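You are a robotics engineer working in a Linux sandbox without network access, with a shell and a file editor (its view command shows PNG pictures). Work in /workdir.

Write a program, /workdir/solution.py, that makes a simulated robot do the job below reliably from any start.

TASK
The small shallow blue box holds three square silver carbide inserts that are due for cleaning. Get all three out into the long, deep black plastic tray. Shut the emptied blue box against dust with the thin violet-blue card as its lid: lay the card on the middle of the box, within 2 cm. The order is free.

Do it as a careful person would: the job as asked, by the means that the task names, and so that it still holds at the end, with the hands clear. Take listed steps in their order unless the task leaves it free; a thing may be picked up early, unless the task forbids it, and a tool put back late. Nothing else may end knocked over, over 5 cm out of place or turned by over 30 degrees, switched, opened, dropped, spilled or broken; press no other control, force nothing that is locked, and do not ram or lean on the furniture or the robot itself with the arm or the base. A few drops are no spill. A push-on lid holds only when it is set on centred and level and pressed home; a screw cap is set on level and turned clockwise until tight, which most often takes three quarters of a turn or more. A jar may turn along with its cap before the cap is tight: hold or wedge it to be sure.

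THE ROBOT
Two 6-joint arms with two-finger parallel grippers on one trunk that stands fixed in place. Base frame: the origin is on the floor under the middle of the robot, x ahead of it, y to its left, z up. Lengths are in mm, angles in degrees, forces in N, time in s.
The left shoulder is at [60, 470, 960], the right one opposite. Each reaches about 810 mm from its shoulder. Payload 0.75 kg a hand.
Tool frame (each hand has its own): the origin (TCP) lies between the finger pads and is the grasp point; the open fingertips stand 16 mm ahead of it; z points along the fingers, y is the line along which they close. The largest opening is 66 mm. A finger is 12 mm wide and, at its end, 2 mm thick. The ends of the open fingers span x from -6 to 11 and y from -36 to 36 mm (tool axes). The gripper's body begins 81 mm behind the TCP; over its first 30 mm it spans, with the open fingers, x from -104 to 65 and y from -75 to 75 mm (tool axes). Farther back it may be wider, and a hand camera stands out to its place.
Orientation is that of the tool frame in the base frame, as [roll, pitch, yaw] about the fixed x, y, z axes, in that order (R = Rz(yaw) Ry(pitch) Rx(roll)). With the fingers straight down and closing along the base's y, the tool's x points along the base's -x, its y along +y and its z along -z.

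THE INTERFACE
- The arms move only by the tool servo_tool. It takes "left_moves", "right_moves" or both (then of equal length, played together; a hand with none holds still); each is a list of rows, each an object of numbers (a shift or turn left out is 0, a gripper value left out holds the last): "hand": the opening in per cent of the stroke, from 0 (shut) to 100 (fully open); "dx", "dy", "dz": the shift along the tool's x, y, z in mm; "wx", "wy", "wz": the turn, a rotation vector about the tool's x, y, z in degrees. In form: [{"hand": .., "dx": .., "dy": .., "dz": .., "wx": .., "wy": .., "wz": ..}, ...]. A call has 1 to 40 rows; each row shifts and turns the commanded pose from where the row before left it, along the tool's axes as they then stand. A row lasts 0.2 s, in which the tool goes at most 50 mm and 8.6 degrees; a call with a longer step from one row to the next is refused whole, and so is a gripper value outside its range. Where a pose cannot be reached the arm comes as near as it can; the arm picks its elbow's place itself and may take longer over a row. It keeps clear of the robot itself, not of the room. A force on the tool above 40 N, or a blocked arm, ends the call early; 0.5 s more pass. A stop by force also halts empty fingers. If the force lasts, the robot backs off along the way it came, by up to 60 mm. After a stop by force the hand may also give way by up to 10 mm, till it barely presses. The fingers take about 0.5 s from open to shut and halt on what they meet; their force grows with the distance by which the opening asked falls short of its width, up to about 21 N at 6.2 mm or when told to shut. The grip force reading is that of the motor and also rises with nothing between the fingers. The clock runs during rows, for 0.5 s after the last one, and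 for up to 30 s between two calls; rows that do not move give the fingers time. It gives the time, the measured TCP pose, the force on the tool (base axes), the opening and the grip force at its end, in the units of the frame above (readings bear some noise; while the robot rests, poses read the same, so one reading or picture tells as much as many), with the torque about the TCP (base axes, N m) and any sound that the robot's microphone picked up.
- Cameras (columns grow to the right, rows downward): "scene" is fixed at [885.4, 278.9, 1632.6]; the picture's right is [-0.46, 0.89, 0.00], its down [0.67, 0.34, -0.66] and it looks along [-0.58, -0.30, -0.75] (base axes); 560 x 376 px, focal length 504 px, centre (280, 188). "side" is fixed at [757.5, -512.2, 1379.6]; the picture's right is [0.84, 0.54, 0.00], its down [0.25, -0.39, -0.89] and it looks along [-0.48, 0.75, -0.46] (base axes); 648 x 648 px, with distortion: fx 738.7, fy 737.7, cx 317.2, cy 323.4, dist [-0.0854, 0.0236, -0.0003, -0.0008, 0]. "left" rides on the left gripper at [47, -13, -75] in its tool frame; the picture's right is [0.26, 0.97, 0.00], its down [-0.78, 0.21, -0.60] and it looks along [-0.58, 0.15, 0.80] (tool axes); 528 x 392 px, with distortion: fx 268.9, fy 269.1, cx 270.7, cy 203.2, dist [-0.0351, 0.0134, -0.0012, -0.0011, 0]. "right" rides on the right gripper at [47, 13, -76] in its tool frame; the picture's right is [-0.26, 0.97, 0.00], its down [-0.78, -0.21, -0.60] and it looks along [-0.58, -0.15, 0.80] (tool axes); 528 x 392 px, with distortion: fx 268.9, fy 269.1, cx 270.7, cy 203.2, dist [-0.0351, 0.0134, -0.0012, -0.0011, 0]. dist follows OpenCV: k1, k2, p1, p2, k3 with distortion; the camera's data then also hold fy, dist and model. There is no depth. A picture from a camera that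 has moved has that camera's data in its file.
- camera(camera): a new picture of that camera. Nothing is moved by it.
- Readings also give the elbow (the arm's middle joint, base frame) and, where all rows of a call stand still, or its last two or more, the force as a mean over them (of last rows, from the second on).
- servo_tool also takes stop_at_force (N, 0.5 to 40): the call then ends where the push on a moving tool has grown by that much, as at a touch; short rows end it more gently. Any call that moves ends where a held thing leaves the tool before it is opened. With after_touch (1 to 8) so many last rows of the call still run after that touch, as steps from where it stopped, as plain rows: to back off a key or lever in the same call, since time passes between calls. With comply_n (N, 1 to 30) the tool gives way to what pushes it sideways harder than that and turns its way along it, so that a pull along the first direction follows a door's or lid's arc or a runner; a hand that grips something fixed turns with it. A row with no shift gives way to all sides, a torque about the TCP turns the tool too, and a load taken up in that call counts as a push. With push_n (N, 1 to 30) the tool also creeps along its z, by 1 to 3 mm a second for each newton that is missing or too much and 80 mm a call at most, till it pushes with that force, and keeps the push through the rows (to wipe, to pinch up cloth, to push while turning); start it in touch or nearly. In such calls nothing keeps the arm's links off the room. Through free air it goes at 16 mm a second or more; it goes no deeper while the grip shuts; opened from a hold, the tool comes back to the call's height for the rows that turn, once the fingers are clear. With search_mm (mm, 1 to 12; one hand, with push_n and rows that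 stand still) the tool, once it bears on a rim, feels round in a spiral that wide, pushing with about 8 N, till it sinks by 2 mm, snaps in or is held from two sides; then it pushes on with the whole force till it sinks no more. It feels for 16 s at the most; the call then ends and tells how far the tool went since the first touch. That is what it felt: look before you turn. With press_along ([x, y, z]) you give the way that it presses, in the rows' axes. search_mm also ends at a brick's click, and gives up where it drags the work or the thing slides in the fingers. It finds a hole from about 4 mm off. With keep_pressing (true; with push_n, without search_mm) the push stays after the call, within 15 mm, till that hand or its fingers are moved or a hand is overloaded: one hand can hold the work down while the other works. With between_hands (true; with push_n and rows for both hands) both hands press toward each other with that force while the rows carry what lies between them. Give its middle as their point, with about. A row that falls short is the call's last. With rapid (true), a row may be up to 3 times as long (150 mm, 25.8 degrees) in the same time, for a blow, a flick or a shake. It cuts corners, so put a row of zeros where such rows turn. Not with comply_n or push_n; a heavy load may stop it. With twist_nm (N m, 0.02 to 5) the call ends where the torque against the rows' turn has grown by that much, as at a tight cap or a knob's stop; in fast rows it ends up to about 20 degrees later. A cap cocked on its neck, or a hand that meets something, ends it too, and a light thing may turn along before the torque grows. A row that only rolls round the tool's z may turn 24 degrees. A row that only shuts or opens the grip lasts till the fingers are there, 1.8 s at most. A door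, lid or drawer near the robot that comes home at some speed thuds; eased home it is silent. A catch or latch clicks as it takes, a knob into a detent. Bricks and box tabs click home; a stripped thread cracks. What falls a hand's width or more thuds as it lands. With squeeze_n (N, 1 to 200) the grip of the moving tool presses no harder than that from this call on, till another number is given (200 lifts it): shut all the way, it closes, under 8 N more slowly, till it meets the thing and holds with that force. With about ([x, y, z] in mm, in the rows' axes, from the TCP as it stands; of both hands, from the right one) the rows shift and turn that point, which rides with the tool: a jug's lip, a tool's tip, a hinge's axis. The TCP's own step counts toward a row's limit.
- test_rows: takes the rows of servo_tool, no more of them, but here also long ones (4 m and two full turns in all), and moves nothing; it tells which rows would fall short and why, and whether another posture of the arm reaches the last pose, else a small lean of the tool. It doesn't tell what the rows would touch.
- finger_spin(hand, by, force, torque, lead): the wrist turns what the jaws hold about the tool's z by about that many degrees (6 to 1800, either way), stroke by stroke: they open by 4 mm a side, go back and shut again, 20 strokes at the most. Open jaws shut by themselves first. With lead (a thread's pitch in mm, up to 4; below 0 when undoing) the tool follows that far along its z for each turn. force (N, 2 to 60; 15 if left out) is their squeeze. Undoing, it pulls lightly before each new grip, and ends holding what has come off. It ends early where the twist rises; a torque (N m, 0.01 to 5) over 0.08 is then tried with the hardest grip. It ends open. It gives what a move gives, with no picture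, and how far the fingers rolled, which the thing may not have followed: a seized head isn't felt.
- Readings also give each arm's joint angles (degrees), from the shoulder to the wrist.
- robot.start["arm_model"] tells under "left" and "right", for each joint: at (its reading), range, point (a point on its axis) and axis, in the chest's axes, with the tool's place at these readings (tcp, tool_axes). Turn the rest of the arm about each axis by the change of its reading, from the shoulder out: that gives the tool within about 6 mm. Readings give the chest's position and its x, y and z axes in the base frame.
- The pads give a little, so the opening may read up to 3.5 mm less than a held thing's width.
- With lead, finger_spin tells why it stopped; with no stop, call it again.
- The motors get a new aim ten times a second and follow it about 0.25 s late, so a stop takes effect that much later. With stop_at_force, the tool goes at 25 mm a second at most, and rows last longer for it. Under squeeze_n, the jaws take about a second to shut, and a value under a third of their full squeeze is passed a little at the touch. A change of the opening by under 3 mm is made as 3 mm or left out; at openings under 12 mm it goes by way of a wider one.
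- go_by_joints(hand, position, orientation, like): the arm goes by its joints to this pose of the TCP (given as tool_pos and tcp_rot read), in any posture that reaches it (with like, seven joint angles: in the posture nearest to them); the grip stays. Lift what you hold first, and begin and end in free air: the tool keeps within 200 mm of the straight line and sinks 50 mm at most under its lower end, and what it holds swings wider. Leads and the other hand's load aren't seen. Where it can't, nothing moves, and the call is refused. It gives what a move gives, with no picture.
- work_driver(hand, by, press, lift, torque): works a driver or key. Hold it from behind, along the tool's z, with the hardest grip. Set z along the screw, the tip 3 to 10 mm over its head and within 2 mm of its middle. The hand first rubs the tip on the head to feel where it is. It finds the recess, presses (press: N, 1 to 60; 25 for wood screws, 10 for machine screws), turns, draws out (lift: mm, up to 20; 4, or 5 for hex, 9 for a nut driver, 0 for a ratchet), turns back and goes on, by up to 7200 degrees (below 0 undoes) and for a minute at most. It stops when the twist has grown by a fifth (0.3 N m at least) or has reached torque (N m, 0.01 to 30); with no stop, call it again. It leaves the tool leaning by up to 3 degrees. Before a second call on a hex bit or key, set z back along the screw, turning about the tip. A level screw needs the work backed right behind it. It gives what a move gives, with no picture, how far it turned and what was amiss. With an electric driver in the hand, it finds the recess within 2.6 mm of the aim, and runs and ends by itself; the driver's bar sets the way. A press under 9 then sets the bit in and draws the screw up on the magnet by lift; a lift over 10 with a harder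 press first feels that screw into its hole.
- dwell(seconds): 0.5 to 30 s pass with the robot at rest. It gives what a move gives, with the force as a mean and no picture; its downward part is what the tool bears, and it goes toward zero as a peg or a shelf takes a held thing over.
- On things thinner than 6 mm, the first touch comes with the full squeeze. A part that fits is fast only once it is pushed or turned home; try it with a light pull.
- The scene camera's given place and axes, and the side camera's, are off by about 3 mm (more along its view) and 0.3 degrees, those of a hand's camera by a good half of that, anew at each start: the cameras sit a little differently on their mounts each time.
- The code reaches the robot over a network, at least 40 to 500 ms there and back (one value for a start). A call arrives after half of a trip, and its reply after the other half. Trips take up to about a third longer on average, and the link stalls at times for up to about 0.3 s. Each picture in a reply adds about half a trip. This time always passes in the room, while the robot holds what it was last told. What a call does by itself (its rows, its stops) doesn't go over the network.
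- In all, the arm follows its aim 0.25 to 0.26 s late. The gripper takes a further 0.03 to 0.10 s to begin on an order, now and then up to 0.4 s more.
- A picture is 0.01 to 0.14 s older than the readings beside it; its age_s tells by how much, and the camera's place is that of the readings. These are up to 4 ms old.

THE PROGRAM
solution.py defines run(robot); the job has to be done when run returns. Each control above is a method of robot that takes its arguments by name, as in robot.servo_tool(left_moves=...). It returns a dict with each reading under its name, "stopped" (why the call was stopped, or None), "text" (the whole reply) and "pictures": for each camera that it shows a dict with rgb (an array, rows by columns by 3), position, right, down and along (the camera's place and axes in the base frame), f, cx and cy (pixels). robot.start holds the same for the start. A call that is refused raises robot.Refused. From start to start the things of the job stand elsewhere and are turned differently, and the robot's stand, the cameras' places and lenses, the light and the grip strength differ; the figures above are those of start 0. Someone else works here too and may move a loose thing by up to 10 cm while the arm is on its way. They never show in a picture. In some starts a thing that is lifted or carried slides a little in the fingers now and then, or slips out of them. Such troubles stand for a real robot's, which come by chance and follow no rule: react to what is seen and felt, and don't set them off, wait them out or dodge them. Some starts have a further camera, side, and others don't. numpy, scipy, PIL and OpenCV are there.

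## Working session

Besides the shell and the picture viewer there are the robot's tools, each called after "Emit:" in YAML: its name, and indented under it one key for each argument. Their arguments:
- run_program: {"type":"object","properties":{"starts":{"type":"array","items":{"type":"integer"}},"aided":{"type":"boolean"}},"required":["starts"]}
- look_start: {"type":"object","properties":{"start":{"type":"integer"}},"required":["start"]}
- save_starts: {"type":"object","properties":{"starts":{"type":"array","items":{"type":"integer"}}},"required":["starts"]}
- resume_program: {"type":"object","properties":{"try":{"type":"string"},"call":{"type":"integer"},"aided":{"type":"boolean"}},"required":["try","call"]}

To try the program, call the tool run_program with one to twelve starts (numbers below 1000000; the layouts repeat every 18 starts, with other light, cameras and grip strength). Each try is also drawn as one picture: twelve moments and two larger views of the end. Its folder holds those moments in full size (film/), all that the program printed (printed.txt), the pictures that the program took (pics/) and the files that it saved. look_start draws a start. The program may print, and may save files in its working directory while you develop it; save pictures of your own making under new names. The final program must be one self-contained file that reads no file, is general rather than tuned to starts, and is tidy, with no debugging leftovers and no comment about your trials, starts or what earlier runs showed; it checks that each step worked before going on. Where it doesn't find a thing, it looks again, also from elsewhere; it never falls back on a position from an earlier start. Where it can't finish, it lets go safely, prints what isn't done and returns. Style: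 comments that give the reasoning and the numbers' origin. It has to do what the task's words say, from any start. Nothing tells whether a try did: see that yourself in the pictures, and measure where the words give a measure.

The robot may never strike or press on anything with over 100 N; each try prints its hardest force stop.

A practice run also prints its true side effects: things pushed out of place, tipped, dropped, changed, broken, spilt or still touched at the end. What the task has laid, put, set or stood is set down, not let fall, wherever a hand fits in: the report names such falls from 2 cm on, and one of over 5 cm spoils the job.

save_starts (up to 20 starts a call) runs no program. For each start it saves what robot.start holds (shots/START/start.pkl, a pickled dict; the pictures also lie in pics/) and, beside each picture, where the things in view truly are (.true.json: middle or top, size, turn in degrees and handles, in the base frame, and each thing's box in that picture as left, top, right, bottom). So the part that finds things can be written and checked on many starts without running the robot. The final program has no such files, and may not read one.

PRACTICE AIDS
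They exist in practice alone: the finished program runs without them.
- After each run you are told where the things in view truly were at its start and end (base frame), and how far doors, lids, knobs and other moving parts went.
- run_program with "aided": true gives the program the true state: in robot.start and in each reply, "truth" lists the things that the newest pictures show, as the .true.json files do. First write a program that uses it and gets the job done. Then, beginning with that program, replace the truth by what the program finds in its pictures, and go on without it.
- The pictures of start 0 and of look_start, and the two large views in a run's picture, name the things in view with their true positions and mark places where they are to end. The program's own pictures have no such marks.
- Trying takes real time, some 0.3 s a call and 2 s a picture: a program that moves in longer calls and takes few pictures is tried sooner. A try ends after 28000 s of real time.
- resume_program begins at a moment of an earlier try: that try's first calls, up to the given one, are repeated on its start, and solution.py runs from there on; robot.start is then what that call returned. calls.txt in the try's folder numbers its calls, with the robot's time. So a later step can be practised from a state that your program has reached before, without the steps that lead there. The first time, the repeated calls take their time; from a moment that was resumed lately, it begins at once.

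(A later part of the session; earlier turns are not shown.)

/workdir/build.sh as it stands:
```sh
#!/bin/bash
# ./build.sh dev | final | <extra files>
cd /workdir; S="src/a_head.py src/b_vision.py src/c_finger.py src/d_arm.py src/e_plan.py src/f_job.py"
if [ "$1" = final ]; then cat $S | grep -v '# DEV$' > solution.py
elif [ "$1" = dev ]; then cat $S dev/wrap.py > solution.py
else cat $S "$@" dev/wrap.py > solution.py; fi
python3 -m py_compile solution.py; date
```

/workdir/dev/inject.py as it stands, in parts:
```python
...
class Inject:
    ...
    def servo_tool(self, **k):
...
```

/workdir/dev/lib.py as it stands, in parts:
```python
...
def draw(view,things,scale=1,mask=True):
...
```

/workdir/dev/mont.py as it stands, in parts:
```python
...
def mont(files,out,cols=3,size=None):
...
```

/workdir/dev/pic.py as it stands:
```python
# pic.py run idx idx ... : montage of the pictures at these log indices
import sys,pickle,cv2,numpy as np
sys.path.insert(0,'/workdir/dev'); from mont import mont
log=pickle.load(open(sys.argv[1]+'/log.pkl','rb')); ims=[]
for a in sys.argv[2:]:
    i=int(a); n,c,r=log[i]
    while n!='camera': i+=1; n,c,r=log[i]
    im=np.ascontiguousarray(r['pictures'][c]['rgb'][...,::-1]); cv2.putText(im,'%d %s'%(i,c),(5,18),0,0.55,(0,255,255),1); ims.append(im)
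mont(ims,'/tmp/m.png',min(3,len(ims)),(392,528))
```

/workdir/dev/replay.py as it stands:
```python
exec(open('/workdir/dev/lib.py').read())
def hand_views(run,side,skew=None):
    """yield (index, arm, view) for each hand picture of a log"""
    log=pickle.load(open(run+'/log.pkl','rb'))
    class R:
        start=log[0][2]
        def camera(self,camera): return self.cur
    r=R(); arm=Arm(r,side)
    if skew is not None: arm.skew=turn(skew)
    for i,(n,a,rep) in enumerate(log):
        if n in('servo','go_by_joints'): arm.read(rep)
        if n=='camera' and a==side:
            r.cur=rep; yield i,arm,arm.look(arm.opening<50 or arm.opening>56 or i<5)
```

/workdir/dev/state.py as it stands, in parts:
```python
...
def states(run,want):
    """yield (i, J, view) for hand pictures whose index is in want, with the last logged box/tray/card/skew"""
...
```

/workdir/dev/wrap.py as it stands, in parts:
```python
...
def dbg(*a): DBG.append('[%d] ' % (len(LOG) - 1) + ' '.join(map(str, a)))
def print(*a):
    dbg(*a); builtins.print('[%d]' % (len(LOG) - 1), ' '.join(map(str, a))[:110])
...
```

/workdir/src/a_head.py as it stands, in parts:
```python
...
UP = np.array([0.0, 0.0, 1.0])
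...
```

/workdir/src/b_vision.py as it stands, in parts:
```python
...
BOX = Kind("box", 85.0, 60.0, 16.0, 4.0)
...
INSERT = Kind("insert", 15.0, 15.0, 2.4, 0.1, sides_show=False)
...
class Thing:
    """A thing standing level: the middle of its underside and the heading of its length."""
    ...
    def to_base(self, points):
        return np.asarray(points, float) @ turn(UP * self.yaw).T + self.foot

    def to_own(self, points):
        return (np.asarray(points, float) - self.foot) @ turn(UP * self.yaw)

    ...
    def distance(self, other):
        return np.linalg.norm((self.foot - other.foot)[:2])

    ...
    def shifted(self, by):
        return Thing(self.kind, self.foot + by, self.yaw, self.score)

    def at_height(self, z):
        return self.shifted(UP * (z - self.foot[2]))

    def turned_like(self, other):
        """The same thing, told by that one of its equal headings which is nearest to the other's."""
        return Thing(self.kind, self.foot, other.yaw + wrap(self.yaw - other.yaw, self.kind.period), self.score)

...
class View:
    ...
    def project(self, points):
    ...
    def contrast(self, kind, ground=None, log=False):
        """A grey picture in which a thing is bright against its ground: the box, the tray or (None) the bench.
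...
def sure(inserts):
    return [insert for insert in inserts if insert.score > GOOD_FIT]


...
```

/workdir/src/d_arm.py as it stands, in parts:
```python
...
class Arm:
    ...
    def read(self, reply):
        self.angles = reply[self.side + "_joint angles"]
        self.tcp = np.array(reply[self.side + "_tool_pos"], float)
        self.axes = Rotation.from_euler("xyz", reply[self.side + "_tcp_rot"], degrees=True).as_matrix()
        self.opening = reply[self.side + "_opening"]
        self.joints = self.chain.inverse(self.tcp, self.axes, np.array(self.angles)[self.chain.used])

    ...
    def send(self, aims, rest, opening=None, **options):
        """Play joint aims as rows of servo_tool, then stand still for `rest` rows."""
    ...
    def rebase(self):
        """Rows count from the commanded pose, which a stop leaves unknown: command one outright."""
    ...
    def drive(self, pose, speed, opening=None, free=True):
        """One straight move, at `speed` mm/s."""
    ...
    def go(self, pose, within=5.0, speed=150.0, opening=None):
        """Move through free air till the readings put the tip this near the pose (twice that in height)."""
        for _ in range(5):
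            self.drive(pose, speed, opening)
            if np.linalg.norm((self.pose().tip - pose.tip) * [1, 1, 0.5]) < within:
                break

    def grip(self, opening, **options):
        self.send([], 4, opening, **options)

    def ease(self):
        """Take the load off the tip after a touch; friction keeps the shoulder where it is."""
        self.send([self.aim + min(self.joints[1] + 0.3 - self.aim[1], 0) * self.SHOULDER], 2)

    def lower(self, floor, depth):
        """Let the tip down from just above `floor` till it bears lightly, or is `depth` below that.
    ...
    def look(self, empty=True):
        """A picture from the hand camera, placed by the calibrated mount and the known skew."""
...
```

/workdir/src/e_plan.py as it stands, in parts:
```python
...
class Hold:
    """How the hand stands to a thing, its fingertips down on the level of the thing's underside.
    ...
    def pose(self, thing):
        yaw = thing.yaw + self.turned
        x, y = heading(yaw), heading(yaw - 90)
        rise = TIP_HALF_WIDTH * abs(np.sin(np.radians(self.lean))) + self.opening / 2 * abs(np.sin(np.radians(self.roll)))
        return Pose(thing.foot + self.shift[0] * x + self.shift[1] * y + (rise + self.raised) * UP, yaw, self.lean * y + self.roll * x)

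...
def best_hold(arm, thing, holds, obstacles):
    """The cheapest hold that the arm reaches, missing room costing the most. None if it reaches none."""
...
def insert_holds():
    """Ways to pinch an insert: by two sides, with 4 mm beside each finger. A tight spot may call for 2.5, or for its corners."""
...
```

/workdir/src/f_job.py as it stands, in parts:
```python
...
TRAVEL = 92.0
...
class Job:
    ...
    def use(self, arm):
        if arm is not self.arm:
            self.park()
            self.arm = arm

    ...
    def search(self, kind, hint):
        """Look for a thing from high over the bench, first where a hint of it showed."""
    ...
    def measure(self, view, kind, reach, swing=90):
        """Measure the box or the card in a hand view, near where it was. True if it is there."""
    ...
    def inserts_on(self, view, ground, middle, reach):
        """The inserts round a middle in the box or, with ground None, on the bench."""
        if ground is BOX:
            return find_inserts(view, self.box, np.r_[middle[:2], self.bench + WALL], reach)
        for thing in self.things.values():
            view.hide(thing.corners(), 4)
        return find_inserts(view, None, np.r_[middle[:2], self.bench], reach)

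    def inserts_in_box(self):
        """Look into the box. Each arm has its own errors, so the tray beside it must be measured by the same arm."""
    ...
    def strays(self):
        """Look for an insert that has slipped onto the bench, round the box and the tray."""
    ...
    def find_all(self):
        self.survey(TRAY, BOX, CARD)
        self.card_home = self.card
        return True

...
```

View /tmp/m.png

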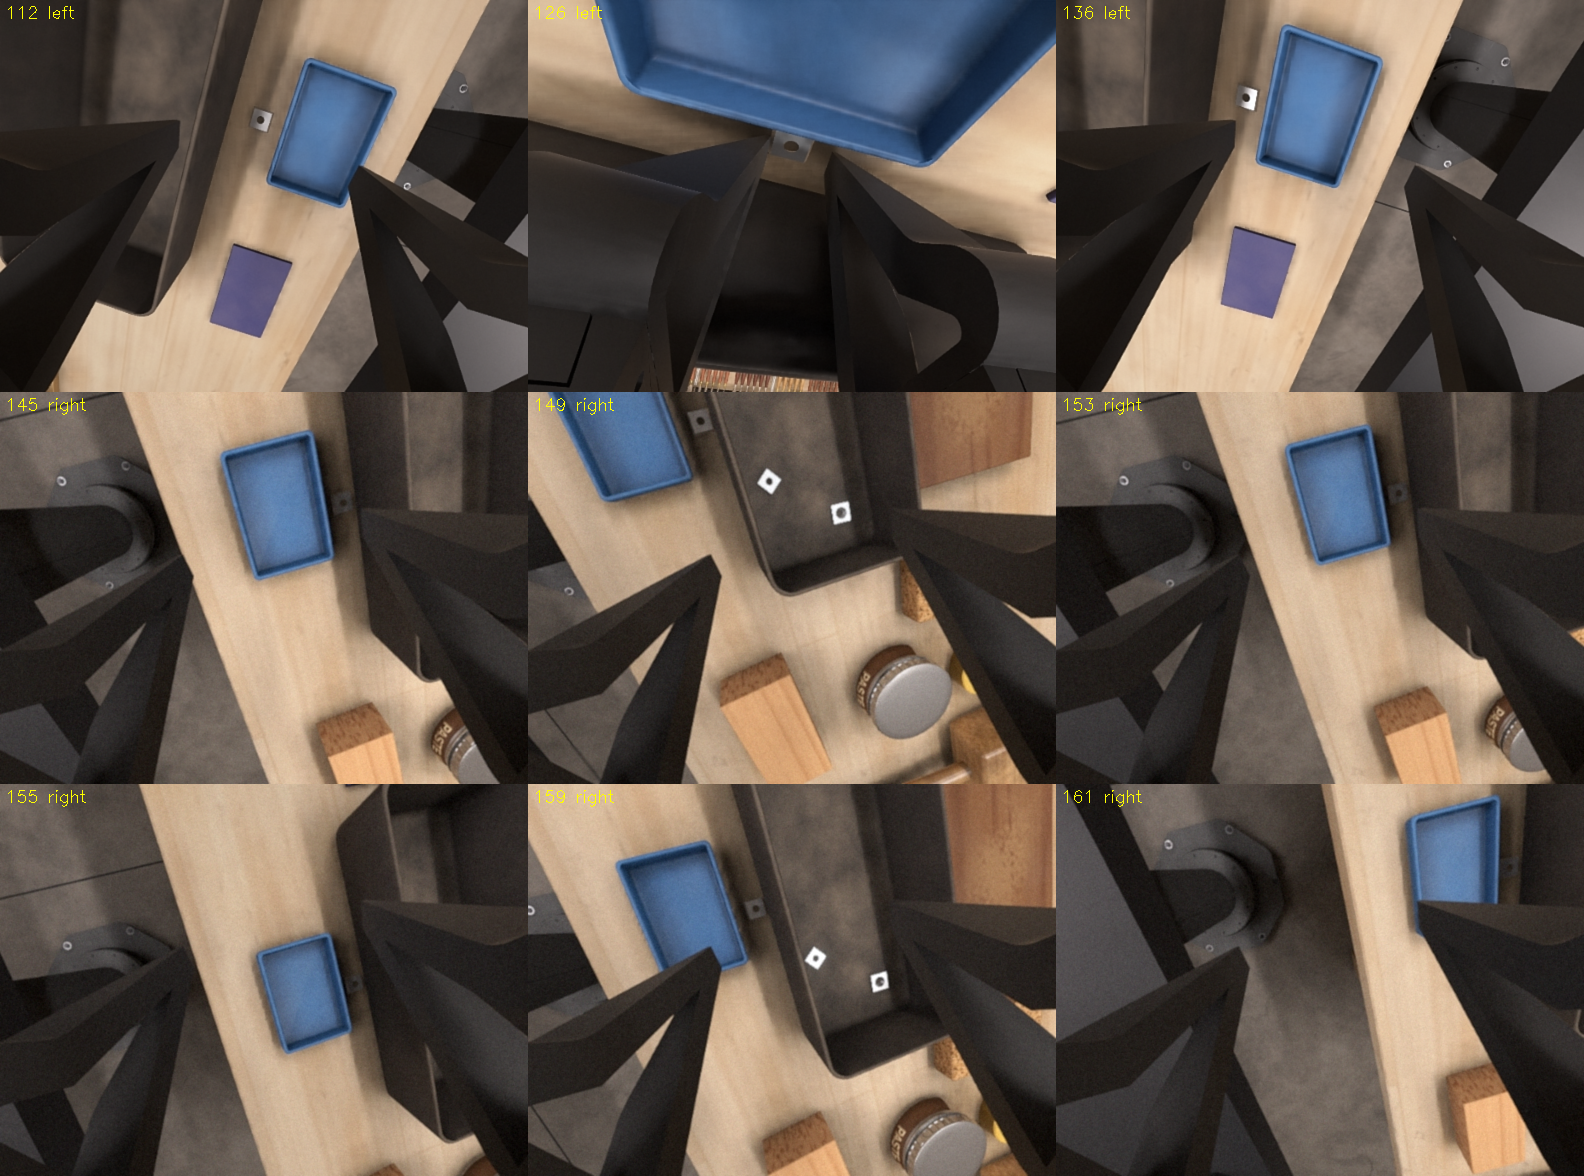

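```bash
cd /workdir && cat > dev/lifts.py <<'EOF'
import re,sys,glob,os
import numpy as np
for d in sorted(sum((glob.glob('runs/%s_*'%r) for r in sys.argv[1:]),[])):
    f=d+'/dbg.txt' if os.path.exists(d+'/dbg.txt') else d+'/printed.txt'
    L=open(f).read().split('\n'); i=0
    for i,l in enumerate(L):
        m=re.match(r'\[(\d+)\] take insert at \(([^)]*)\), turned (\S+) hold\((.*) shift',l)
        if not m: continue
        p=np.array(eval(m[2])); sc=[];grip=None;out='?';off=''
        for k in range(i-8,len(L)):
            x=L[k]
            c=re.search(r'cand insert at \(([^)]*)\).* (\S+)$',x)
            if c and grip is None and np.linalg.norm(np.array(eval(c[1]))-p)<10 and float(c[2])>0.6 and 'scale' in L[k-1]: sc.append(float(L[k-1].split()[-1]))
            if k<=i: continue
            if 'take ' in x and 'hold(' in x: break
            if 'down: off' in x: off=x.split('off')[1].split('tilt')[0]
            if ' grip ' in x: grip=x.split()[-1]
            if 'INJECT' in x: out='inj';break
            if 'Trying again' in x: out=x.split('again: ')[1][:48].replace("a move didn't finish: stopped in",'')+(' (after drop plan)' if out=='drop' else '');break
            if '] drop hold' in x: out='drop'
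            if out=='drop' and 'lower z' in x: out='ok';break
        if grip and sc and np.median(sc)<0.95: print(d[5:],m[1],m[2],m[4],off,grip,'scale %.2f'%np.median(sc),out)
EOF
python3 dev/lifts.py 00* 01* | cut -c1-190;  python3 dev/lifts.py '00?' '01?' | cut -c1-190; grep -v -E 'scale|lid err|in hand|cand| fit ' runs/014_start13/dbg.txt | awk -F'[][]' '($2>=620 && $2<=680)' | cut -c1-150 | head -40
```

```text
009_start0 113 441.2, 34.4, 885.7 op 23 turn 90 lean -15 roll 0  [ 0.6  1.  -0.2]  13.6 scale 0.89 a move was stopped: stopped in row 6 (left hand)
009_start0 136 444.0, 45.4, 886.1 op 20 turn 270 lean 15 roll 0  [-1.6  0.1 -0. ]  13.6 scale 0.88 ok
013_start9 156 435.3, 16.3, 879.2 op 23 turn 180 lean -20 roll 0  [ 2.2  1.3 -1. ]  13.7 scale 0.89  row 3 (left han
013_start9 196 437.6, 14.4, 878.8 op 23 turn 180 lean -25 roll 0  [-1.4  0.2 -1. ]  13.9 scale 0.91  row 4 (left han
013_start9 234 437.3, 12.5, 878.9 op 23 turn 180 lean -25 roll 0  [-0.4  0.9 -1. ]  13.9 scale 0.90 inj
013_start9 263 438.1, 11.1, 878.6 op 23 turn 180 lean -25 roll 0  [-0.4  0.4 -1.1]  13.7 scale 0.90  row 4 (left han
013_start9 295 437.5, 10.1, 879.0 op 23 turn 180 lean -25 roll 0  [-0.5  0.8 -1. ]  13.9 scale 0.90  row 20 (left ha (after drop plan)
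014_start13 112 432.9, 28.0, 881.4 op 23 turn 180 lean -20 roll 0  [-1.1  3.5 -1. ]  13.8 scale 0.90  row 4 (left han
014_start13 150 432.1, 28.9, 881.6 op 23 turn 180 lean -20 roll 0  [ 0.8 -0.6 -1.1]  13.8 scale 0.90  row 4 (left han
014_start13 190 432.7, 25.7, 881.8 op 23 turn 180 lean -20 roll 0  [-0.7 -0.  -1. ]  13.8 scale 0.90  row 4 (left han
014_start13 244 433.1, 24.2, 881.7 op 23 turn 180 lean -20 roll 0  [-1.4 -0.  -0.9]  13.8 scale 0.89  row 4 (left han
014_start13 291 433.1, 25.0, 881.7 op 23 turn 180 lean -20 roll 0  [ 0.9  1.7 -1.1]  13.8 scale 0.90  row 4 (left han
014_start13 328 433.0, 25.8, 881.8 op 23 turn 180 lean -20 roll 0  [-1.8  0.1 -1.1]  13.8 scale 0.90  row 4 (left han
014_start13 375 433.0, 23.8, 881.6 op 23 turn 180 lean -20 roll 0  [-0.1  0.2 -1.1]  13.8 scale 0.89  row 4 (left han
014_start13 421 432.4, 22.9, 881.4 op 23 turn 180 lean -20 roll 0  [ 0.7  1.5 -1.1]  13.8 scale 0.89  row 4 (left han
014_start13 468 432.5, 22.6, 881.5 op 23 turn 180 lean -20 roll 0  [ 0.7 -0.1 -1.1]  13.8 scale 0.89  row 4 (left han
014_start13 517 433.0, 20.4, 881.5 op 23 turn 180 lean -20 roll 0  [ 1.  -0.6 -1. ]  13.8 scale 0.89  row 4 (left han
014_start13 559 433.6, 17.3, 881.6 op 23 turn 180 lean -25 roll 0  [ 1.5  1.  -1.1]  13.8 scale 0.90  row 4 (left han
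014_start13 590 433.4, 18.6, 881.4 op 23 turn 180 lean -20 roll 0  [-0.2 -0.4 -0.9]  13.8 scale 0.89  row 4 (left han
014_start13 626 433.9, 17.7, 881.4 op 23 turn 180 lean -25 roll 0  [-0.6  1.4 -1. ]  13.8 scale 0.89 ok
014_start16 69 448.1, -32.9, 883.0 op 23 turn 90 lean -25 roll 0  [-1.7 -1.3 -0.8]  13.8 scale 0.89  row 7 (right ha
014_start7 152 372.6, -82.6, 877.0 op 28 turn 112.5 lean -15 roll 0  [ 0.7 -2.8 -0.7]  13.8 scale 0.93 ok
009_start0 113 441.2, 34.4, 885.7 op 23 turn 90 lean -15 roll 0  [ 0.6  1.  -0.2]  13.6 scale 0.89 a move was stopped: stopped in row 6 (left hand)
009_start0 136 444.0, 45.4, 886.1 op 20 turn 270 lean 15 roll 0  [-1.6  0.1 -0. ]  13.6 scale 0.88 ok
013_start9 156 435.3, 16.3, 879.2 op 23 turn 180 lean -20 roll 0  [ 2.2  1.3 -1. ]  13.7 scale 0.89  row 3 (left han
013_start9 196 437.6, 14.4, 878.8 op 23 turn 180 lean -25 roll 0  [-1.4  0.2 -1. ]  13.9 scale 0.91  row 4 (left han
013_start9 234 437.3, 12.5, 878.9 op 23 turn 180 lean -25 roll 0  [-0.4  0.9 -1. ]  13.9 scale 0.90 inj
013_start9 263 438.1, 11.1, 878.6 op 23 turn 180 lean -25 roll 0  [-0.4  0.4 -1.1]  13.7 scale 0.90  row 4 (left han
013_start9 295 437.5, 10.1, 879.0 op 23 turn 180 lean -25 roll 0  [-0.5  0.8 -1. ]  13.9 scale 0.90  row 20 (left ha (after drop plan)
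014_start13 112 432.9, 28.0, 881.4 op 23 turn 180 lean -20 roll 0  [-1.1  3.5 -1. ]  13.8 scale 0.90  row 4 (left han
014_start13 150 432.1, 28.9, 881.6 op 23 turn 180 lean -20 roll 0  [ 0.8 -0.6 -1.1]  13.8 scale 0.90  row 4 (left han
014_start13 190 432.7, 25.7, 881.8 op 23 turn 180 lean -20 roll 0  [-0.7 -0.  -1. ]  13.8 scale 0.90  row 4 (left han
014_start13 244 433.1, 24.2, 881.7 op 23 turn 180 lean -20 roll 0  [-1.4 -0.  -0.9]  13.8 scale 0.89  row 4 (left han
014_start13 291 433.1, 25.0, 881.7 op 23 turn 180 lean -20 roll 0  [ 0.9  1.7 -1.1]  13.8 scale 0.90  row 4 (left han
014_start13 328 433.0, 25.8, 881.8 op 23 turn 180 lean -20 roll 0  [-1.8  0.1 -1.1]  13.8 scale 0.90  row 4 (left han
014_start13 375 433.0, 23.8, 881.6 op 23 turn 180 lean -20 roll 0  [-0.1  0.2 -1.1]  13.8 scale 0.89  row 4 (left han
014_start13 421 432.4, 22.9, 881.4 op 23 turn 180 lean -20 roll 0  [ 0.7  1.5 -1.1]  13.8 scale 0.89  row 4 (left han
014_start13 468 432.5, 22.6, 881.5 op 23 turn 180 lean -20 roll 0  [ 0.7 -0.1 -1.1]  13.8 scale 0.89  row 4 (left han
014_start13 517 433.0, 20.4, 881.5 op 23 turn 180 lean -20 roll 0  [ 1.  -0.6 -1. ]  13.8 scale 0.89  row 4 (left han
014_start13 559 433.6, 17.3, 881.6 op 23 turn 180 lean -25 roll 0  [ 1.5  1.  -1.1]  13.8 scale 0.90  row 4 (left han
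014_start13 590 433.4, 18.6, 881.4 op 23 turn 180 lean -20 roll 0  [-0.2 -0.4 -0.9]  13.8 scale 0.89  row 4 (left han
014_start13 626 433.9, 17.7, 881.4 op 23 turn 180 lean -25 roll 0  [-0.6  1.4 -1. ]  13.8 scale 0.89 ok
014_start16 69 448.1, -32.9, 883.0 op 23 turn 90 lean -25 roll 0  [-1.7 -1.3 -0.8]  13.8 scale 0.89  row 7 (right ha
014_start7 152 372.6, -82.6, 877.0 op 28 turn 112.5 lean -15 roll 0  [ 0.7 -2.8 -0.7]  13.8 scale 0.93 ok
[620]     tray tray at (509.0, 43.2, 881.6), turned -94.0 0.90 wrong 0.02
[620]     in tray [insert at (522.3, 117.7, 885.6), turned 85.5] 1
[622]     tray tray at (507.8, 43.7, 881.6), turned -94.4 0.95 wrong 0.05
[622]     in tray [insert at (516.8, 114.9, 885.6), turned 85.3] 1
[626]     tray tray at (511.0, 43.5, 881.6), turned -94.3 0.83 wrong 0.00
[626] take insert at (433.9, 17.7, 881.4), turned 2.0 hold(op 23 turn 180 lean -25 roll 0 shift [-3.6  0. ] up 0 cost 2.8 short 0.0 None)
[631]   hover 30 err [ 0.2 -1.8 29.4]
[636]   hover 7 err [-0.8  0.7  5.8]
[637]       lower z-floor 0.9 [438.  20.] lag 0.77 0.23
[638]       lower z-floor 0.9 [438.   19.9] lag 0.43 0.27
[639]       lower z-floor 0.8 [438.   19.8] lag 0.63 0.44
[640]       lower z-floor 0.8 [438.1  19.6] lag 0.82 0.61
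[641]       lower z-floor 0.6 [438.1  19.5] lag 1.02 0.81
[642]   down: off [-0.6  1.4 -1. ] tilt [ 0.8 -0.5  0. ]
[643]   grip 13.8
[645] drop hold(op 22 turn 180 lean -25 roll -7 shift [15.  3.] up 0 cost 4.4 short 0.0 tray) [515.1  58.2 885. ]
[647]     tray tray at (508.6, 43.6, 880.7), turned -94.2 0.88 wrong 0.00
[647]     in tray [] 1
[653]       lower z-floor 2.0 [512.7  58.8] lag 0.78 0.31
[654]       lower z-floor 1.7 [513.1  57.9] lag 0.50 0.56
[655]       lower z-floor 1.7 [513.1  57.8] lag 0.69 0.73
[656]       lower z-floor 1.7 [513.2  57.7] lag 0.88 0.85
[657]       lower z-floor 1.6 [513.2  57.7] lag 1.07 1.05
[663]     tray tray at (508.0, 41.7, 880.7), turned -94.2 0.97 wrong 0.05
[663]     in tray [insert at (514.1, 61.8, 884.7), turned -2.6, insert at (518.7, 113.9, 884.7), turned 85.8] 2
[667]     tray tray at (506.8, 42.8, 881.6), turned -94.2 0.97 wrong 0.06
[667]     in tray [insert at (511.9, 62.4, 885.6), turned -3.1, insert at (516.7, 117.4, 885.6), turned -1.7] 2
[670]     tray tray at (507.4, 42.5, 881.6), turned -93.8 0.89 wrong 0.04
[670]     in tray [insert at (516.6, 63.4, 885.6), turned -2.0, insert at (521.4, 119.4, 885.6), turned -2.0] 2
[672]     tray tray at (505.7, 43.2, 881.6), turned -94.2 0.94 wrong 0.08
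[672]     in tray [insert at (511.1, 62.6, 885.6), turned -2.6, insert at (515.4, 113.3, 885.6), turned 82.7] 2
```

```bash
cd /workdir && sed -n 108,116p runs/014_start13/calls.txt | cut -c1-150; python3 - <<'EOF'
import pickle
s=pickle.load(open('runs/014_start13/log.pkl','rb'))[0][2]
open('dev/model13.py','w').write('\nMODEL = %r\n'%s['arm_model'])
print(s.keys())
EOF
cat > dev/exp.py <<'EOF'


class Resumed:
    def __init__(self, robot):
        self._r = robot; self.Refused = robot.Refused
        self.start = dict(robot.servo_tool(left_moves=[{'dx': 0.0}])); self.start.setdefault('arm_model', MODEL)
        self.start['pictures'] = {'scene': None, 'side': None}
    def __getattr__(self, name): return getattr(self._r, name)

def run(robot):
    J = Job(Resumed(robot))
    J.arm = J.arms[0]
    for a in J.arms: a.rebase()
    J.find_all(); J.arm = None; J.use(J.arms[0]); J.inserts_in_box()
    arm = J.arm
    for squeeze, press, lean in TRIALS:
        try:
            insert = J.strays()[0]
            def see(before):
                view, place = arm.look(), J.box.to_own(before.foot)
                shows = J.measure(view, BOX, 12, 6)
                expected = Thing(INSERT, J.box.to_base(place), before.yaw)
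                n = min(sure(J.inserts_on(view, None, expected.foot, 30)), key=expected.distance, default=None)
                return n.turned_like(expected) if n and n.distance(expected) < 14 else expected
            hold = best_hold(arm, insert, [h for h in insert_holds() if abs(h.lean) == lean and h.opening == 23], list(J.things.values()))
            arm.go(hold.pose(insert).at_height(J.bench + TRAVEL))
            for height, within in ((30, 2.0), (7, 1.2)):
                for _ in range(2):
                    arm.go(hold.pose(insert).shifted(height * UP), within, 70, hold.opening)
                    insert = see(insert)
                    if arm.pose().distance(hold.pose(insert)) < 1.5 * within: break
            arm.lower(hold.pose(insert).tip[2], 4)
            z0 = arm.pose().tip[2]
            if press: arm.send([arm.aim + press * arm.SHOULDER], 2)
            arm.grip(0, squeeze_n=squeeze); ops = [arm.opening]; z1 = arm.pose().tip[2]
            try:
                arm.drive(arm.pose().shifted(7 * UP), 20); ops.append(arm.opening)
                for _ in range(3):
                    arm.send([], 10); ops.append(arm.opening)
                arm.lower(hold.pose(insert).tip[2], 4); arm.ease()
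            except Trouble as t:
                ops.append(-1)
            print('sq', squeeze, 'press', press, 'lean', hold.lean, 'short %.1f' % hold.shortfall, 'dz %.1f' % (z1 - z0), ops)
            arm.grip(22); arm.go(arm.pose().shifted(25 * UP))
        except Trouble as t:
            print('trouble', t)
TRIALS = [(12, 0, 20), (5, 0, 20), (200, 0, 20), (12, 1.0, 20), (200, 1.0, 20), (12, 0, 10), (200, 1.0, 10), (12, 0, 35), (3, 0, 20)]
EOF
./build.sh dev/model13.py dev/exp.py
```

```text
108 188.9 s camera
109 192.1 s servo_tool
110 192.5 s camera
111 194.5 s servo_tool
112 194.9 s camera
113 200.3 s servo_tool
114 203.5 s servo_tool
115 203.8 s camera
116 205.7 s servo_tool
dict_keys(['stopped', 'text', 't', 'left_tool_pos', 'left_tcp_rot', 'left_ft_force', 'left_wrist_torque', 'left_opening', 'left_grip_force', 'left_joint angles', 'left_elbow', 'right_tool_pos', 'right_tcp_rot', 'right_ft_force', 'right_wrist_torque', 'right_opening', 'right_grip_force', 'right_joint angles', 'right_elbow', 'chest position', 'chest axes', 'pictures', 'arm_model'])
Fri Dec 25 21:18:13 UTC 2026
```

Emit:
resume_program:
  try: "014_start13"
  call: 111

```text
start 13: the program ran to its end; ended at 662 s after 250 calls; force stops 2, the hardest at 40 N; side effects: none; picture: runs/015_start13/film.png
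truly, at the start (base frame, mm): carbide insert middle [390.0, 6.0, 885.0], turned -90.0 degrees; green wet grinder trough middle [510.0, 43.0, 914.0], turned -2.0 degrees; carbide insert middle [395.0, 45.0, 885.0], turned -90.0 degrees; carbide insert middle [390.0, 30.0, 885.0], turned -90.0 degrees; diamond hone card middle [399.0, 181.0, 882.0], turned -90.0 degrees; insert tray middle [390.0, 30.0, 888.0], turned -90.0 degrees; beech blank middle [424.0, -230.0, 900.0], turned -85.0 degrees; wax tin lid middle [554.0, -250.0, 916.0], turned -90.0 degrees; wax tin middle [554.0, -250.0, 899.0], turned -90.0 degrees; sanding block middle [634.0, -150.0, 895.0], turned -5.0 degrees; polishing block middle [634.0, 140.0, 896.0], turned -5.0 degrees
truly, at the end (base frame, mm): carbide insert middle [437.0, 7.0, 881.0], turned -96.0 degrees; green wet grinder trough middle [509.0, 43.0, 914.0], turned -2.0 degrees; carbide insert middle [515.0, 115.0, 888.0], turned -2.0 degrees; diamond hone card middle [399.0, 181.0, 882.0], turned -90.0 degrees; insert tray middle [386.0, 25.0, 888.0], turned -90.0 degrees; walnut panel middle [659.0, 10.0, 889.0], turned -90.0 degrees; polishing block middle [634.0, 140.0, 896.0], turned -5.0 degrees; beech blank middle [424.0, -230.0, 900.0], turned -85.0 degrees; sanding block middle [634.0, -150.0, 895.0], turned -5.0 degrees; wax tin lid middle [554.0, -250.0, 916.0], turned -90.0 degrees; wax tin middle [554.0, -250.0, 899.0], turned -90.0 degrees; star wrench middle [740.0, 260.0, 889.0], turned -90.0 degrees; beeswax puck middle [664.0, -270.0, 891.0], turned -90.0 degrees; wooden mallet middle [544.0, -410.0, 910.0], turned 2.0 degrees
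[41] sq 12 press 0 lean -20 short 0.0 dz 0.0 [13.8, 13.8, 13.8, 13.8, 13.8]
[76] sq 5 press 0 lean -20 short 0.0 dz 0.4 [17.3, 0.8, 0.8, 0.8, 0.8]
[96] sq 200 press 0 lean -20 short 0.0 dz 0.1 [13.0, -1]
[122] sq 12 press 1.0 lean -20 short 0.0 dz 0.1 [13.8, -1]
[151] sq 200 press 1.0 lean -20 short 0.0 dz -0.1 [13.1, 13.1, 13.1, 13.1, 13.1]
[183] sq 12 press 0 lean 10 short 0.6 dz -0.2 [13.6, -1]
[215] trouble a move didn't finish: stopped in row 1 (left hand): the force on the tool passed its limit at 40 N (th
[217] trouble a move didn't finish: stopped in row 8 (left hand): the force on the tool passed its limit at 40 N (th
[248] sq 3 press 0 lean -20 short 0.0 dz 0.1 [17.3, 0.0, 0.0, 0.0, 0.0]
```

```bash
cd /workdir && python3 - <<'EOF'
import pickle
log=pickle.load(open('runs/015_start13/log.pkl','rb'))
for i in range(205,219):
    n,a,r=log[i]
    if n!='camera': print(i,n,r['left_tool_pos'],r['left_tcp_rot'],r['left_ft_force'],r['left_joint angles'],r['left_opening'],(r['stopped'] or '')[:200])
EOF
grep -E '^\[2(0[0-9]|1[0-9])\]' runs/015_start13/dbg.txt | grep -v -E 'scale|cand' | cut -c1-150
```

```text
205 servo [428.2, 12.3, 899.0] [176.0, -9.8, -8.4] [-13.1, 13.5, 4.4] [52.5, 45.2, 0.0, 51.2, -4.1, 73.8, -135.5] 23.0 
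206 servo [428.2, 12.2, 899.0] [176.0, -9.8, -8.4] [0.6, -2.4, 11.2] [52.5, 45.3, 0.0, 51.2, -4.1, 73.7, -135.5] 23.2 
207 servo [428.2, 12.1, 899.0] [176.0, -9.8, -8.4] [-6.7, 7.4, 9.6] [52.5, 45.3, 0.0, 51.2, -4.1, 73.7, -135.5] 23.4 
208 servo [428.2, 12.0, 898.9] [176.0, -9.8, -8.5] [-1.1, 1.5, 14.9] [52.5, 45.3, 0.0, 51.2, -4.1, 73.7, -135.5] 23.5 
209 servo [428.2, 12.0, 898.9] [176.1, -9.8, -8.5] [-18.6, 24.0, 9.5] [52.6, 45.4, 0.0, 51.0, -4.2, 73.9, -135.5] 23.5 
210 servo [428.3, 11.9, 898.9] [176.1, -9.8, -8.5] [-0.9, 0.0, 16.8] [52.6, 45.4, 0.0, 50.9, -4.2, 73.9, -135.5] 23.5 
211 servo [428.3, 11.9, 898.8] [176.3, -9.6, -8.4] [-18.7, 22.1, 9.8] [52.6, 45.7, 0.0, 50.3, -4.2, 74.6, -135.4] 23.5 
212 servo [428.3, 11.8, 898.8] [176.3, -9.6, -8.3] [-12.2, 14.3, 15.0] [52.6, 45.8, 0.0, 50.2, -4.2, 74.6, -135.3] 23.7 
213 servo [428.5, 11.9, 898.6] [176.3, -9.6, -8.3] [-4.2, 2.0, 25.1] [52.6, 45.8, 0.0, 50.2, -4.2, 74.5, -135.3] 23.8 
214 servo [430.2, 13.3, 898.8] [176.5, -9.8, -8.2] [4.9, -4.6, 3.4] [52.4, 45.8, 0.0, 50.2, -4.5, 74.5, -135.2] 13.0 stopped in row 1 (left hand): the force on the tool passed its limit at 40 N (the readings are from after the stop); the commanded pose is now the measured one
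215 go_by_joints [429.8, 13.2, 901.0] [176.4, -9.7, -8.1] [-6.6, 7.9, -2.7] [52.4, 45.7, 0.0, 50.0, -4.4, 74.8, -135.3] 13.3 stopped (left hand): the held thing left the tool; the commanded pose is now the measured one
216 servo [431.1, 10.7, 997.6] [173.5, -12.8, -7.7] [3.0, -1.7, 1.0] [52.5, 42.8, 0.0, 37.3, -4.3, 86.1, -136.2] 13.3 stopped in row 8 (left hand): the force on the tool passed its limit at 40 N (the readings are from after the stop); the commanded pose is now the measured one
217 go_by_joints [430.3, 11.6, 994.2] [174.2, -12.1, -7.8] [-21.7, 28.0, -11.4] [52.5, 43.4, 0.0, 36.6, -4.3, 87.2, -136.2] 13.3 
218 servo [369.7, 29.1, 1013.2] [-171.8, -9.6, -97.6] [18.0, -24.0, 7.2] [54.7, 28.4, 0.0, 59.1, 0.5, 79.8, 137.7] 65.8 
[204]     fit box at (382.7, 25.4, 879.5), turned -92.0 0.44/0.87 [ 0.9 -0.3  0. ]
[205]       lower z-floor 2.8 [433.6  10.6] lag 0.84 0.41
[206]       lower z-floor 2.8 [433.6  10.5] lag 0.60 0.58
[207]       lower z-floor 2.8 [433.6  10.4] lag 0.80 0.75
[208]       lower z-floor 2.7 [433.6  10.3] lag 0.99 0.93
[209]       lower z-floor 2.7 [433.6  10.3] lag 1.19 1.05
[210]       lower z-floor 2.7 [433.7  10.2] lag 1.38 1.21
[211]       lower z-floor 2.6 [433.7  10.3] lag 1.58 1.11
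[212]       lower z-floor 2.6 [433.7  10.2] lag 1.77 1.27
[214]    STOPPED 214 stopped in row 1 (left hand): the force on the tool passed its limit at 40 N (the readings are from after the stop); the commande
[215]    STOPPED 215 stopped (left hand): the held thing left the tool; the commanded pose is now the measured one
[215] trouble a move didn't finish: stopped in row 1 (left hand): the force on the tool passed its limit at 40 N (the readings are from after the stop
[216]    STOPPED 216 stopped in row 8 (left hand): the force on the tool passed its limit at 40 N (the readings are from after the stop); the commande
[217] trouble a move didn't finish: stopped in row 8 (left hand): the force on the tool passed its limit at 40 N (the readings are from after the stop
```

```bash
cd /workdir && cat > dev/exp.py <<'EOF'


class Resumed:
    def __init__(self, robot):
        self._r = robot; self.Refused = robot.Refused
        self.start = dict(robot.servo_tool(left_moves=[{'dx': 0.0}])); self.start.setdefault('arm_model', MODEL)
        self.start['pictures'] = {'scene': None, 'side': None}
    def __getattr__(self, name): return getattr(self._r, name)

def run(robot):
    J = Job(Resumed(robot))
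    J.arm = J.arms[0]
    for a in J.arms: a.rebase()
    J.find_all(); J.arm = None; J.use(J.arms[0]); J.inserts_in_box()
    arm = J.arm; insert = None; stats = {}
    def see(before):
        view, place = arm.look(), J.box.to_own(before.foot)
        shows = J.measure(view, BOX, 12, 6)
        expected = Thing(INSERT, J.box.to_base(place), before.yaw)
        n = min(sure(J.inserts_on(view, None, expected.foot, 30)), key=expected.distance, default=None)
        return n.turned_like(expected) if n and n.distance(expected) < 14 else expected
    for k, (mode, lean) in enumerate(TRIALS):
        try:
            if insert is None:
                insert = J.strays()[0]
                turned = best_hold(arm, insert, [h for h in insert_holds() if h.lean == lean and h.opening == 23], list(J.things.values())).turned
                arm.go(Hold(23, turned, lean).pose(insert).at_height(J.bench + TRAVEL))
            hold = Hold(23, turned, lean, shift=(lean / 7, 0))
            arm.go(hold.pose(insert).shifted(25 * UP), 3, 70, 23)
            insert = see(insert)
            arm.go(hold.pose(insert).shifted(7 * UP), 1.5, 70)
            arm.lower(hold.pose(insert).tip[2], 4)
            if mode in ('12', '200', '8'): arm.grip(0, squeeze_n=int(mode))
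            if mode == 'twice':
                arm.grip(0, squeeze_n=12); arm.grip(19); arm.send([arm.aim + 0.3 * arm.SHOULDER], 2); arm.grip(0)
            if mode == '12>200':
                arm.grip(0, squeeze_n=12); arm.grip(0, squeeze_n=200)
            if mode == '200>6':
                arm.grip(0, squeeze_n=200); arm.grip(0, squeeze_n=6)
            if mode == '12>4':
                arm.grip(0, squeeze_n=12); arm.grip(0, squeeze_n=4)
            ops = [arm.opening]; tilt = arm.pose().tilt - hold.pose(insert).tilt
            try:
                arm.drive(arm.pose().shifted(7 * UP), 40); arm.send([], 5); ops.append(arm.opening)
                arm.lower(hold.pose(insert).tip[2], 4); arm.ease()
            except Trouble as t:
                ops.append(-1)
            dbg('TRIAL', mode, lean, ops, tilt)
            stats.setdefault((mode, lean), []).append(int(ops[-1] > 10))
            arm.grip(23)
        except Trouble as t:
            print('trouble', t); insert = None
    for k, v in stats.items(): print(k, v)
TRIALS = [(m, -20) for m in ('12', '200', 'twice', '12>200', '200>6', '12>4')] * 5
EOF
./build.sh dev/model13.py dev/exp.py
```

```text
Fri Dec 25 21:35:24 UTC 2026
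```

Emit:
resume_program:
  try: "014_start13"
  call: 111

```text
start 13: the program ran to its end; ended at 1168 s after 610 calls; force stops 0; side effects: none; picture: runs/016_start13/film.png
truly, at the start (base frame, mm): carbide insert middle [390.0, 6.0, 885.0], turned -90.0 degrees; green wet grinder trough middle [510.0, 43.0, 914.0], turned -2.0 degrees; carbide insert middle [395.0, 45.0, 885.0], turned -90.0 degrees; carbide insert middle [390.0, 30.0, 885.0], turned -90.0 degrees; diamond hone card middle [399.0, 181.0, 882.0], turned -90.0 degrees; insert tray middle [390.0, 30.0, 888.0], turned -90.0 degrees; beech blank middle [424.0, -230.0, 900.0], turned -85.0 degrees; wax tin lid middle [554.0, -250.0, 916.0], turned -90.0 degrees; wax tin middle [554.0, -250.0, 899.0], turned -90.0 degrees; sanding block middle [634.0, -150.0, 895.0], turned -5.0 degrees; polishing block middle [634.0, 140.0, 896.0], turned -5.0 degrees
truly, at the end (base frame, mm): carbide insert middle [459.0, -9.0, 881.0], turned -105.0 degrees; green wet grinder trough middle [523.0, 43.0, 914.0], turned -1.0 degrees; carbide insert middle [524.0, 114.0, 888.0], turned 0.0 degrees; diamond hone card middle [399.0, 181.0, 882.0], turned -90.0 degrees; insert tray middle [386.0, 25.0, 888.0], turned -90.0 degrees; walnut panel middle [659.0, 10.0, 889.0], turned -90.0 degrees; polishing block middle [634.0, 140.0, 896.0], turned -5.0 degrees; beech blank middle [424.0, -230.0, 900.0], turned -85.0 degrees; sanding block middle [634.0, -150.0, 895.0], turned -5.0 degrees; wax tin middle [554.0, -250.0, 899.0], turned -90.0 degrees; wax tin lid middle [554.0, -250.0, 916.0], turned -90.0 degrees; beeswax puck middle [664.0, -270.0, 891.0], turned -90.0 degrees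; star wrench middle [740.0, 260.0, 889.0], turned -90.0 degrees; wooden mallet middle [544.0, -410.0, 910.0], turned 2.0 degrees
[610] ('12', -20) [0, 0, 0, 0, 0]
[610] ('200', -20) [0, 1, 1, 0, 0]
[610] ('twice', -20) [1, 0, 0, 0, 0]
[610] ('12>200', -20) [0, 0, 0, 0, 0]
[610] ('200>6', -20) [1, 1, 1, 0, 0]
[610] ('12>4', -20) [0, 0, 0, 0, 0]
```

```bash
cd /workdir && grep TRIAL runs/016_start13/dbg.txt; python3 dev/pic.py runs/016_start13 60 200 400 ; grep -E 'cand' runs/016_start13/dbg.txt | awk 'NR%4==0' | cut -c1-130
```

```text
[30] TRIAL 12 -20 [13.8, -1] [0.5 0.  0. ]
[46] TRIAL 200 -20 [13.0, -1] [ 0.6 -0.   0. ]
[69] TRIAL twice -20 [13.8, 13.8] [ 0.2 -0.1  0. ]
[86] TRIAL 12>200 -20 [13.1, -1] [0.3 0.7 0. ]
[109] TRIAL 200>6 -20 [13.8, 13.8] [0.4 0.4 0. ]
[127] TRIAL 12>4 -20 [14.1, -1] [0.2 0.1 0. ]
[145] TRIAL 12 -20 [13.8, -1] [ 0.  -0.3  0. ]
[164] TRIAL 200 -20 [13.1, 13.1] [ 0.1 -0.3  0. ]
[182] TRIAL twice -20 [13.8, -1] [ 0.1 -0.3  0. ]
[198] TRIAL 12>200 -20 [13.1, -1] [ 0.1 -0.3  0. ]
[220] TRIAL 200>6 -20 [13.9, 13.9] [ 0.4 -0.2  0. ]
[236] TRIAL 12>4 -20 [14.1, -1] [0.6 0.2 0. ]
[253] TRIAL 12 -20 [13.8, -1] [0.2 0.  0. ]
[277] TRIAL 200 -20 [13.1, 13.1] [0.5 0.3 0. ]
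[295] TRIAL twice -20 [13.8, -1] [ 0.1 -0.   0. ]
[310] TRIAL 12>200 -20 [13.1, -1] [0.2 0.2 0. ]
[333] TRIAL 200>6 -20 [13.8, 13.8] [ 0.2 -0.1  0. ]
[351] TRIAL 12>4 -20 [14.1, -1] [-0.3 -0.3  0. ]
[367] TRIAL 12 -20 [13.8, -1] [0.1 0.1 0. ]
[380] TRIAL 200 -20 [0.0, 0.0] [0.1 0.  0. ]
[405] TRIAL twice -20 [0.0, 0.0] [-1.6 -2.   0. ]
[427] TRIAL 12>200 -20 [0.0, 0.0] [ 0.  -0.2  0. ]
[451] TRIAL 200>6 -20 [0.0, 0.0] [-0.   0.1  0. ]
[473] TRIAL 12>4 -20 [0.0, 0.0] [ 0.  -0.2  0. ]
[499] TRIAL 12 -20 [0.0, 0.0] [-0.1 -0.3  0. ]
[526] TRIAL 200 -20 [0.0, 0.0] [0.  0.2 0. ]
[552] TRIAL twice -20 [0.0, 0.0] [-1.7 -2.4  0. ]
[572] TRIAL 12>200 -20 [0.0, 0.0] [0.4 0.5 0. ]
[591] TRIAL 200>6 -20 [0.0, 0.0] [-0.1 -0.2  0. ]
[609] TRIAL 12>4 -20 [0.0, 0.0] [-0.  -0.2  0. ]
[18]       cand insert at (431.4, 27.4, 881.3), turned 0.0 18 -> [431.6  27.3 881.3] -2 1.0
[72]       cand insert at (437.7, 24.1, 881.1), turned 0.0 19 -> [438.1  24.1 881.1] -1 0.77
[148]       cand insert at (439.5, 21.4, 881.3), turned 0.0 20 -> [438.   21.9 881.3] -2 0.72
[225]       cand insert at (441.9, 12.5, 881.4), turned 80.0 18 -> [441.5  13.  881.4] 79 0.84
[298]       cand insert at (447.4, 6.4, 881.5), turned 80.0 10 -> [447.5   6.7 881.5] 79 0.64
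[370]       cand insert at (439.5, 0.3, 881.5), turned 80.0 9 -> [439.5   0.3 881.5] 80 0.0
```

```bash
cd /workdir && cat > dev/ts.py <<'EOF'
exec(open('/workdir/dev/state.py').read())
VERB[0]=True; ims=[]
for i,J,v,L in states(sys.argv[1],list(map(int,sys.argv[2:]))):
    print('--',i,J.things); found=J.inserts_on(v,None,J.box.foot,120); im=draw(v,found,2)
    c=np.clip(255+3*v.contrast(INSERT,None,True),0,255).astype(np.uint8); c=cv2.cvtColor(cv2.resize(c,None,fx=2,fy=2),cv2.COLOR_GRAY2BGR)
    x,y=np.clip(2*v.project(J.box.foot+[50,0,0]),[200,200],[856,584]).astype(int); ims+=[a[y-200:y+200,x-200:x+200] for a in (im,c)]
mont(ims[:8],'/tmp/m.png',4,(400,400))
EOF
python3 dev/ts.py runs/014_start16 145 149 153 159 | grep -v scale
```

```text
-- 145 {<__main__.Kind object at 0x7f3c9fbe5a90>: tray at (559.8, -19.2, 879.1), turned -92.3, <__main__.Kind object at 0x7f3ca59c3e00>: box at (449.7, -16.8, 879.1), turned -91.9, <__main__.Kind object at 0x7f3c9fbe5f90>: card at (554.4, 174.6, 880.0), turned -91.5}
      cand insert at (493.9, -26.6, 879.1), turned 10.0 10 -> [493.9 -26.6 879.1] 10 0.0
      cand insert at (367.2, 22.9, 879.1), turned 40.0 9 -> [367.2  22.9 879.1] 40 0.0
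-- 149 {<__main__.Kind object at 0x7f3c9fbe5a90>: tray at (562.3, -19.9, 879.1), turned -92.3, <__main__.Kind object at 0x7f3ca59c3e00>: box at (449.0, -18.2, 879.1), turned -92.0, <__main__.Kind object at 0x7f3c9fbe5f90>: card at (554.4, 174.6, 880.0), turned -91.5}
      cand insert at (497.8, -24.2, 879.1), turned 0.0 13 -> [498.5 -24.4 879.1] -3 0.82
-- 153 {<__main__.Kind object at 0x7f3c9fbe5a90>: tray at (553.8, -20.3, 879.1), turned -91.9, <__main__.Kind object at 0x7f3ca59c3e00>: box at (449.0, -18.2, 879.1), turned -92.0, <__main__.Kind object at 0x7f3c9fbe5f90>: card at (554.4, 174.6, 880.0), turned -91.5}
-- 159 {<__main__.Kind object at 0x7f3c9fbe5a90>: tray at (553.8, -20.3, 879.1), turned -91.9, <__main__.Kind object at 0x7f3ca59c3e00>: box at (449.0, -18.2, 879.1), turned -92.0, <__main__.Kind object at 0x7f3c9fbe5f90>: card at (554.4, 174.6, 880.0), turned -91.5}
      cand insert at (366.5, -42.2, 879.1), turned 10.0 11 -> [366.5 -42.2 879.1] 10 0.0
      cand insert at (350.8, -44.5, 879.1), turned 10.0 13 -> [350.8 -44.5 879.1] 10 0.0
      cand insert at (367.2, 19.3, 879.1), turned 60.0 10 -> [367.2  19.3 879.1] 60 0.0
      cand insert at (359.8, 5.8, 879.1), turned 60.0 13 -> [359.8   5.8 879.1] 60 0.0
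      cand insert at (352.2, -7.7, 879.1), turned 60.0 9 -> [352.2  -7.7 879.1] 60 0.0
      cand insert at (344.8, -21.2, 879.1), turned 60.0 10 -> [344.8 -21.2 879.1] 60 0.0
      cand insert at (337.2, -34.7, 879.1), turned 60.0 11 -> [337.2 -34.7 879.1] 60 0.0
```

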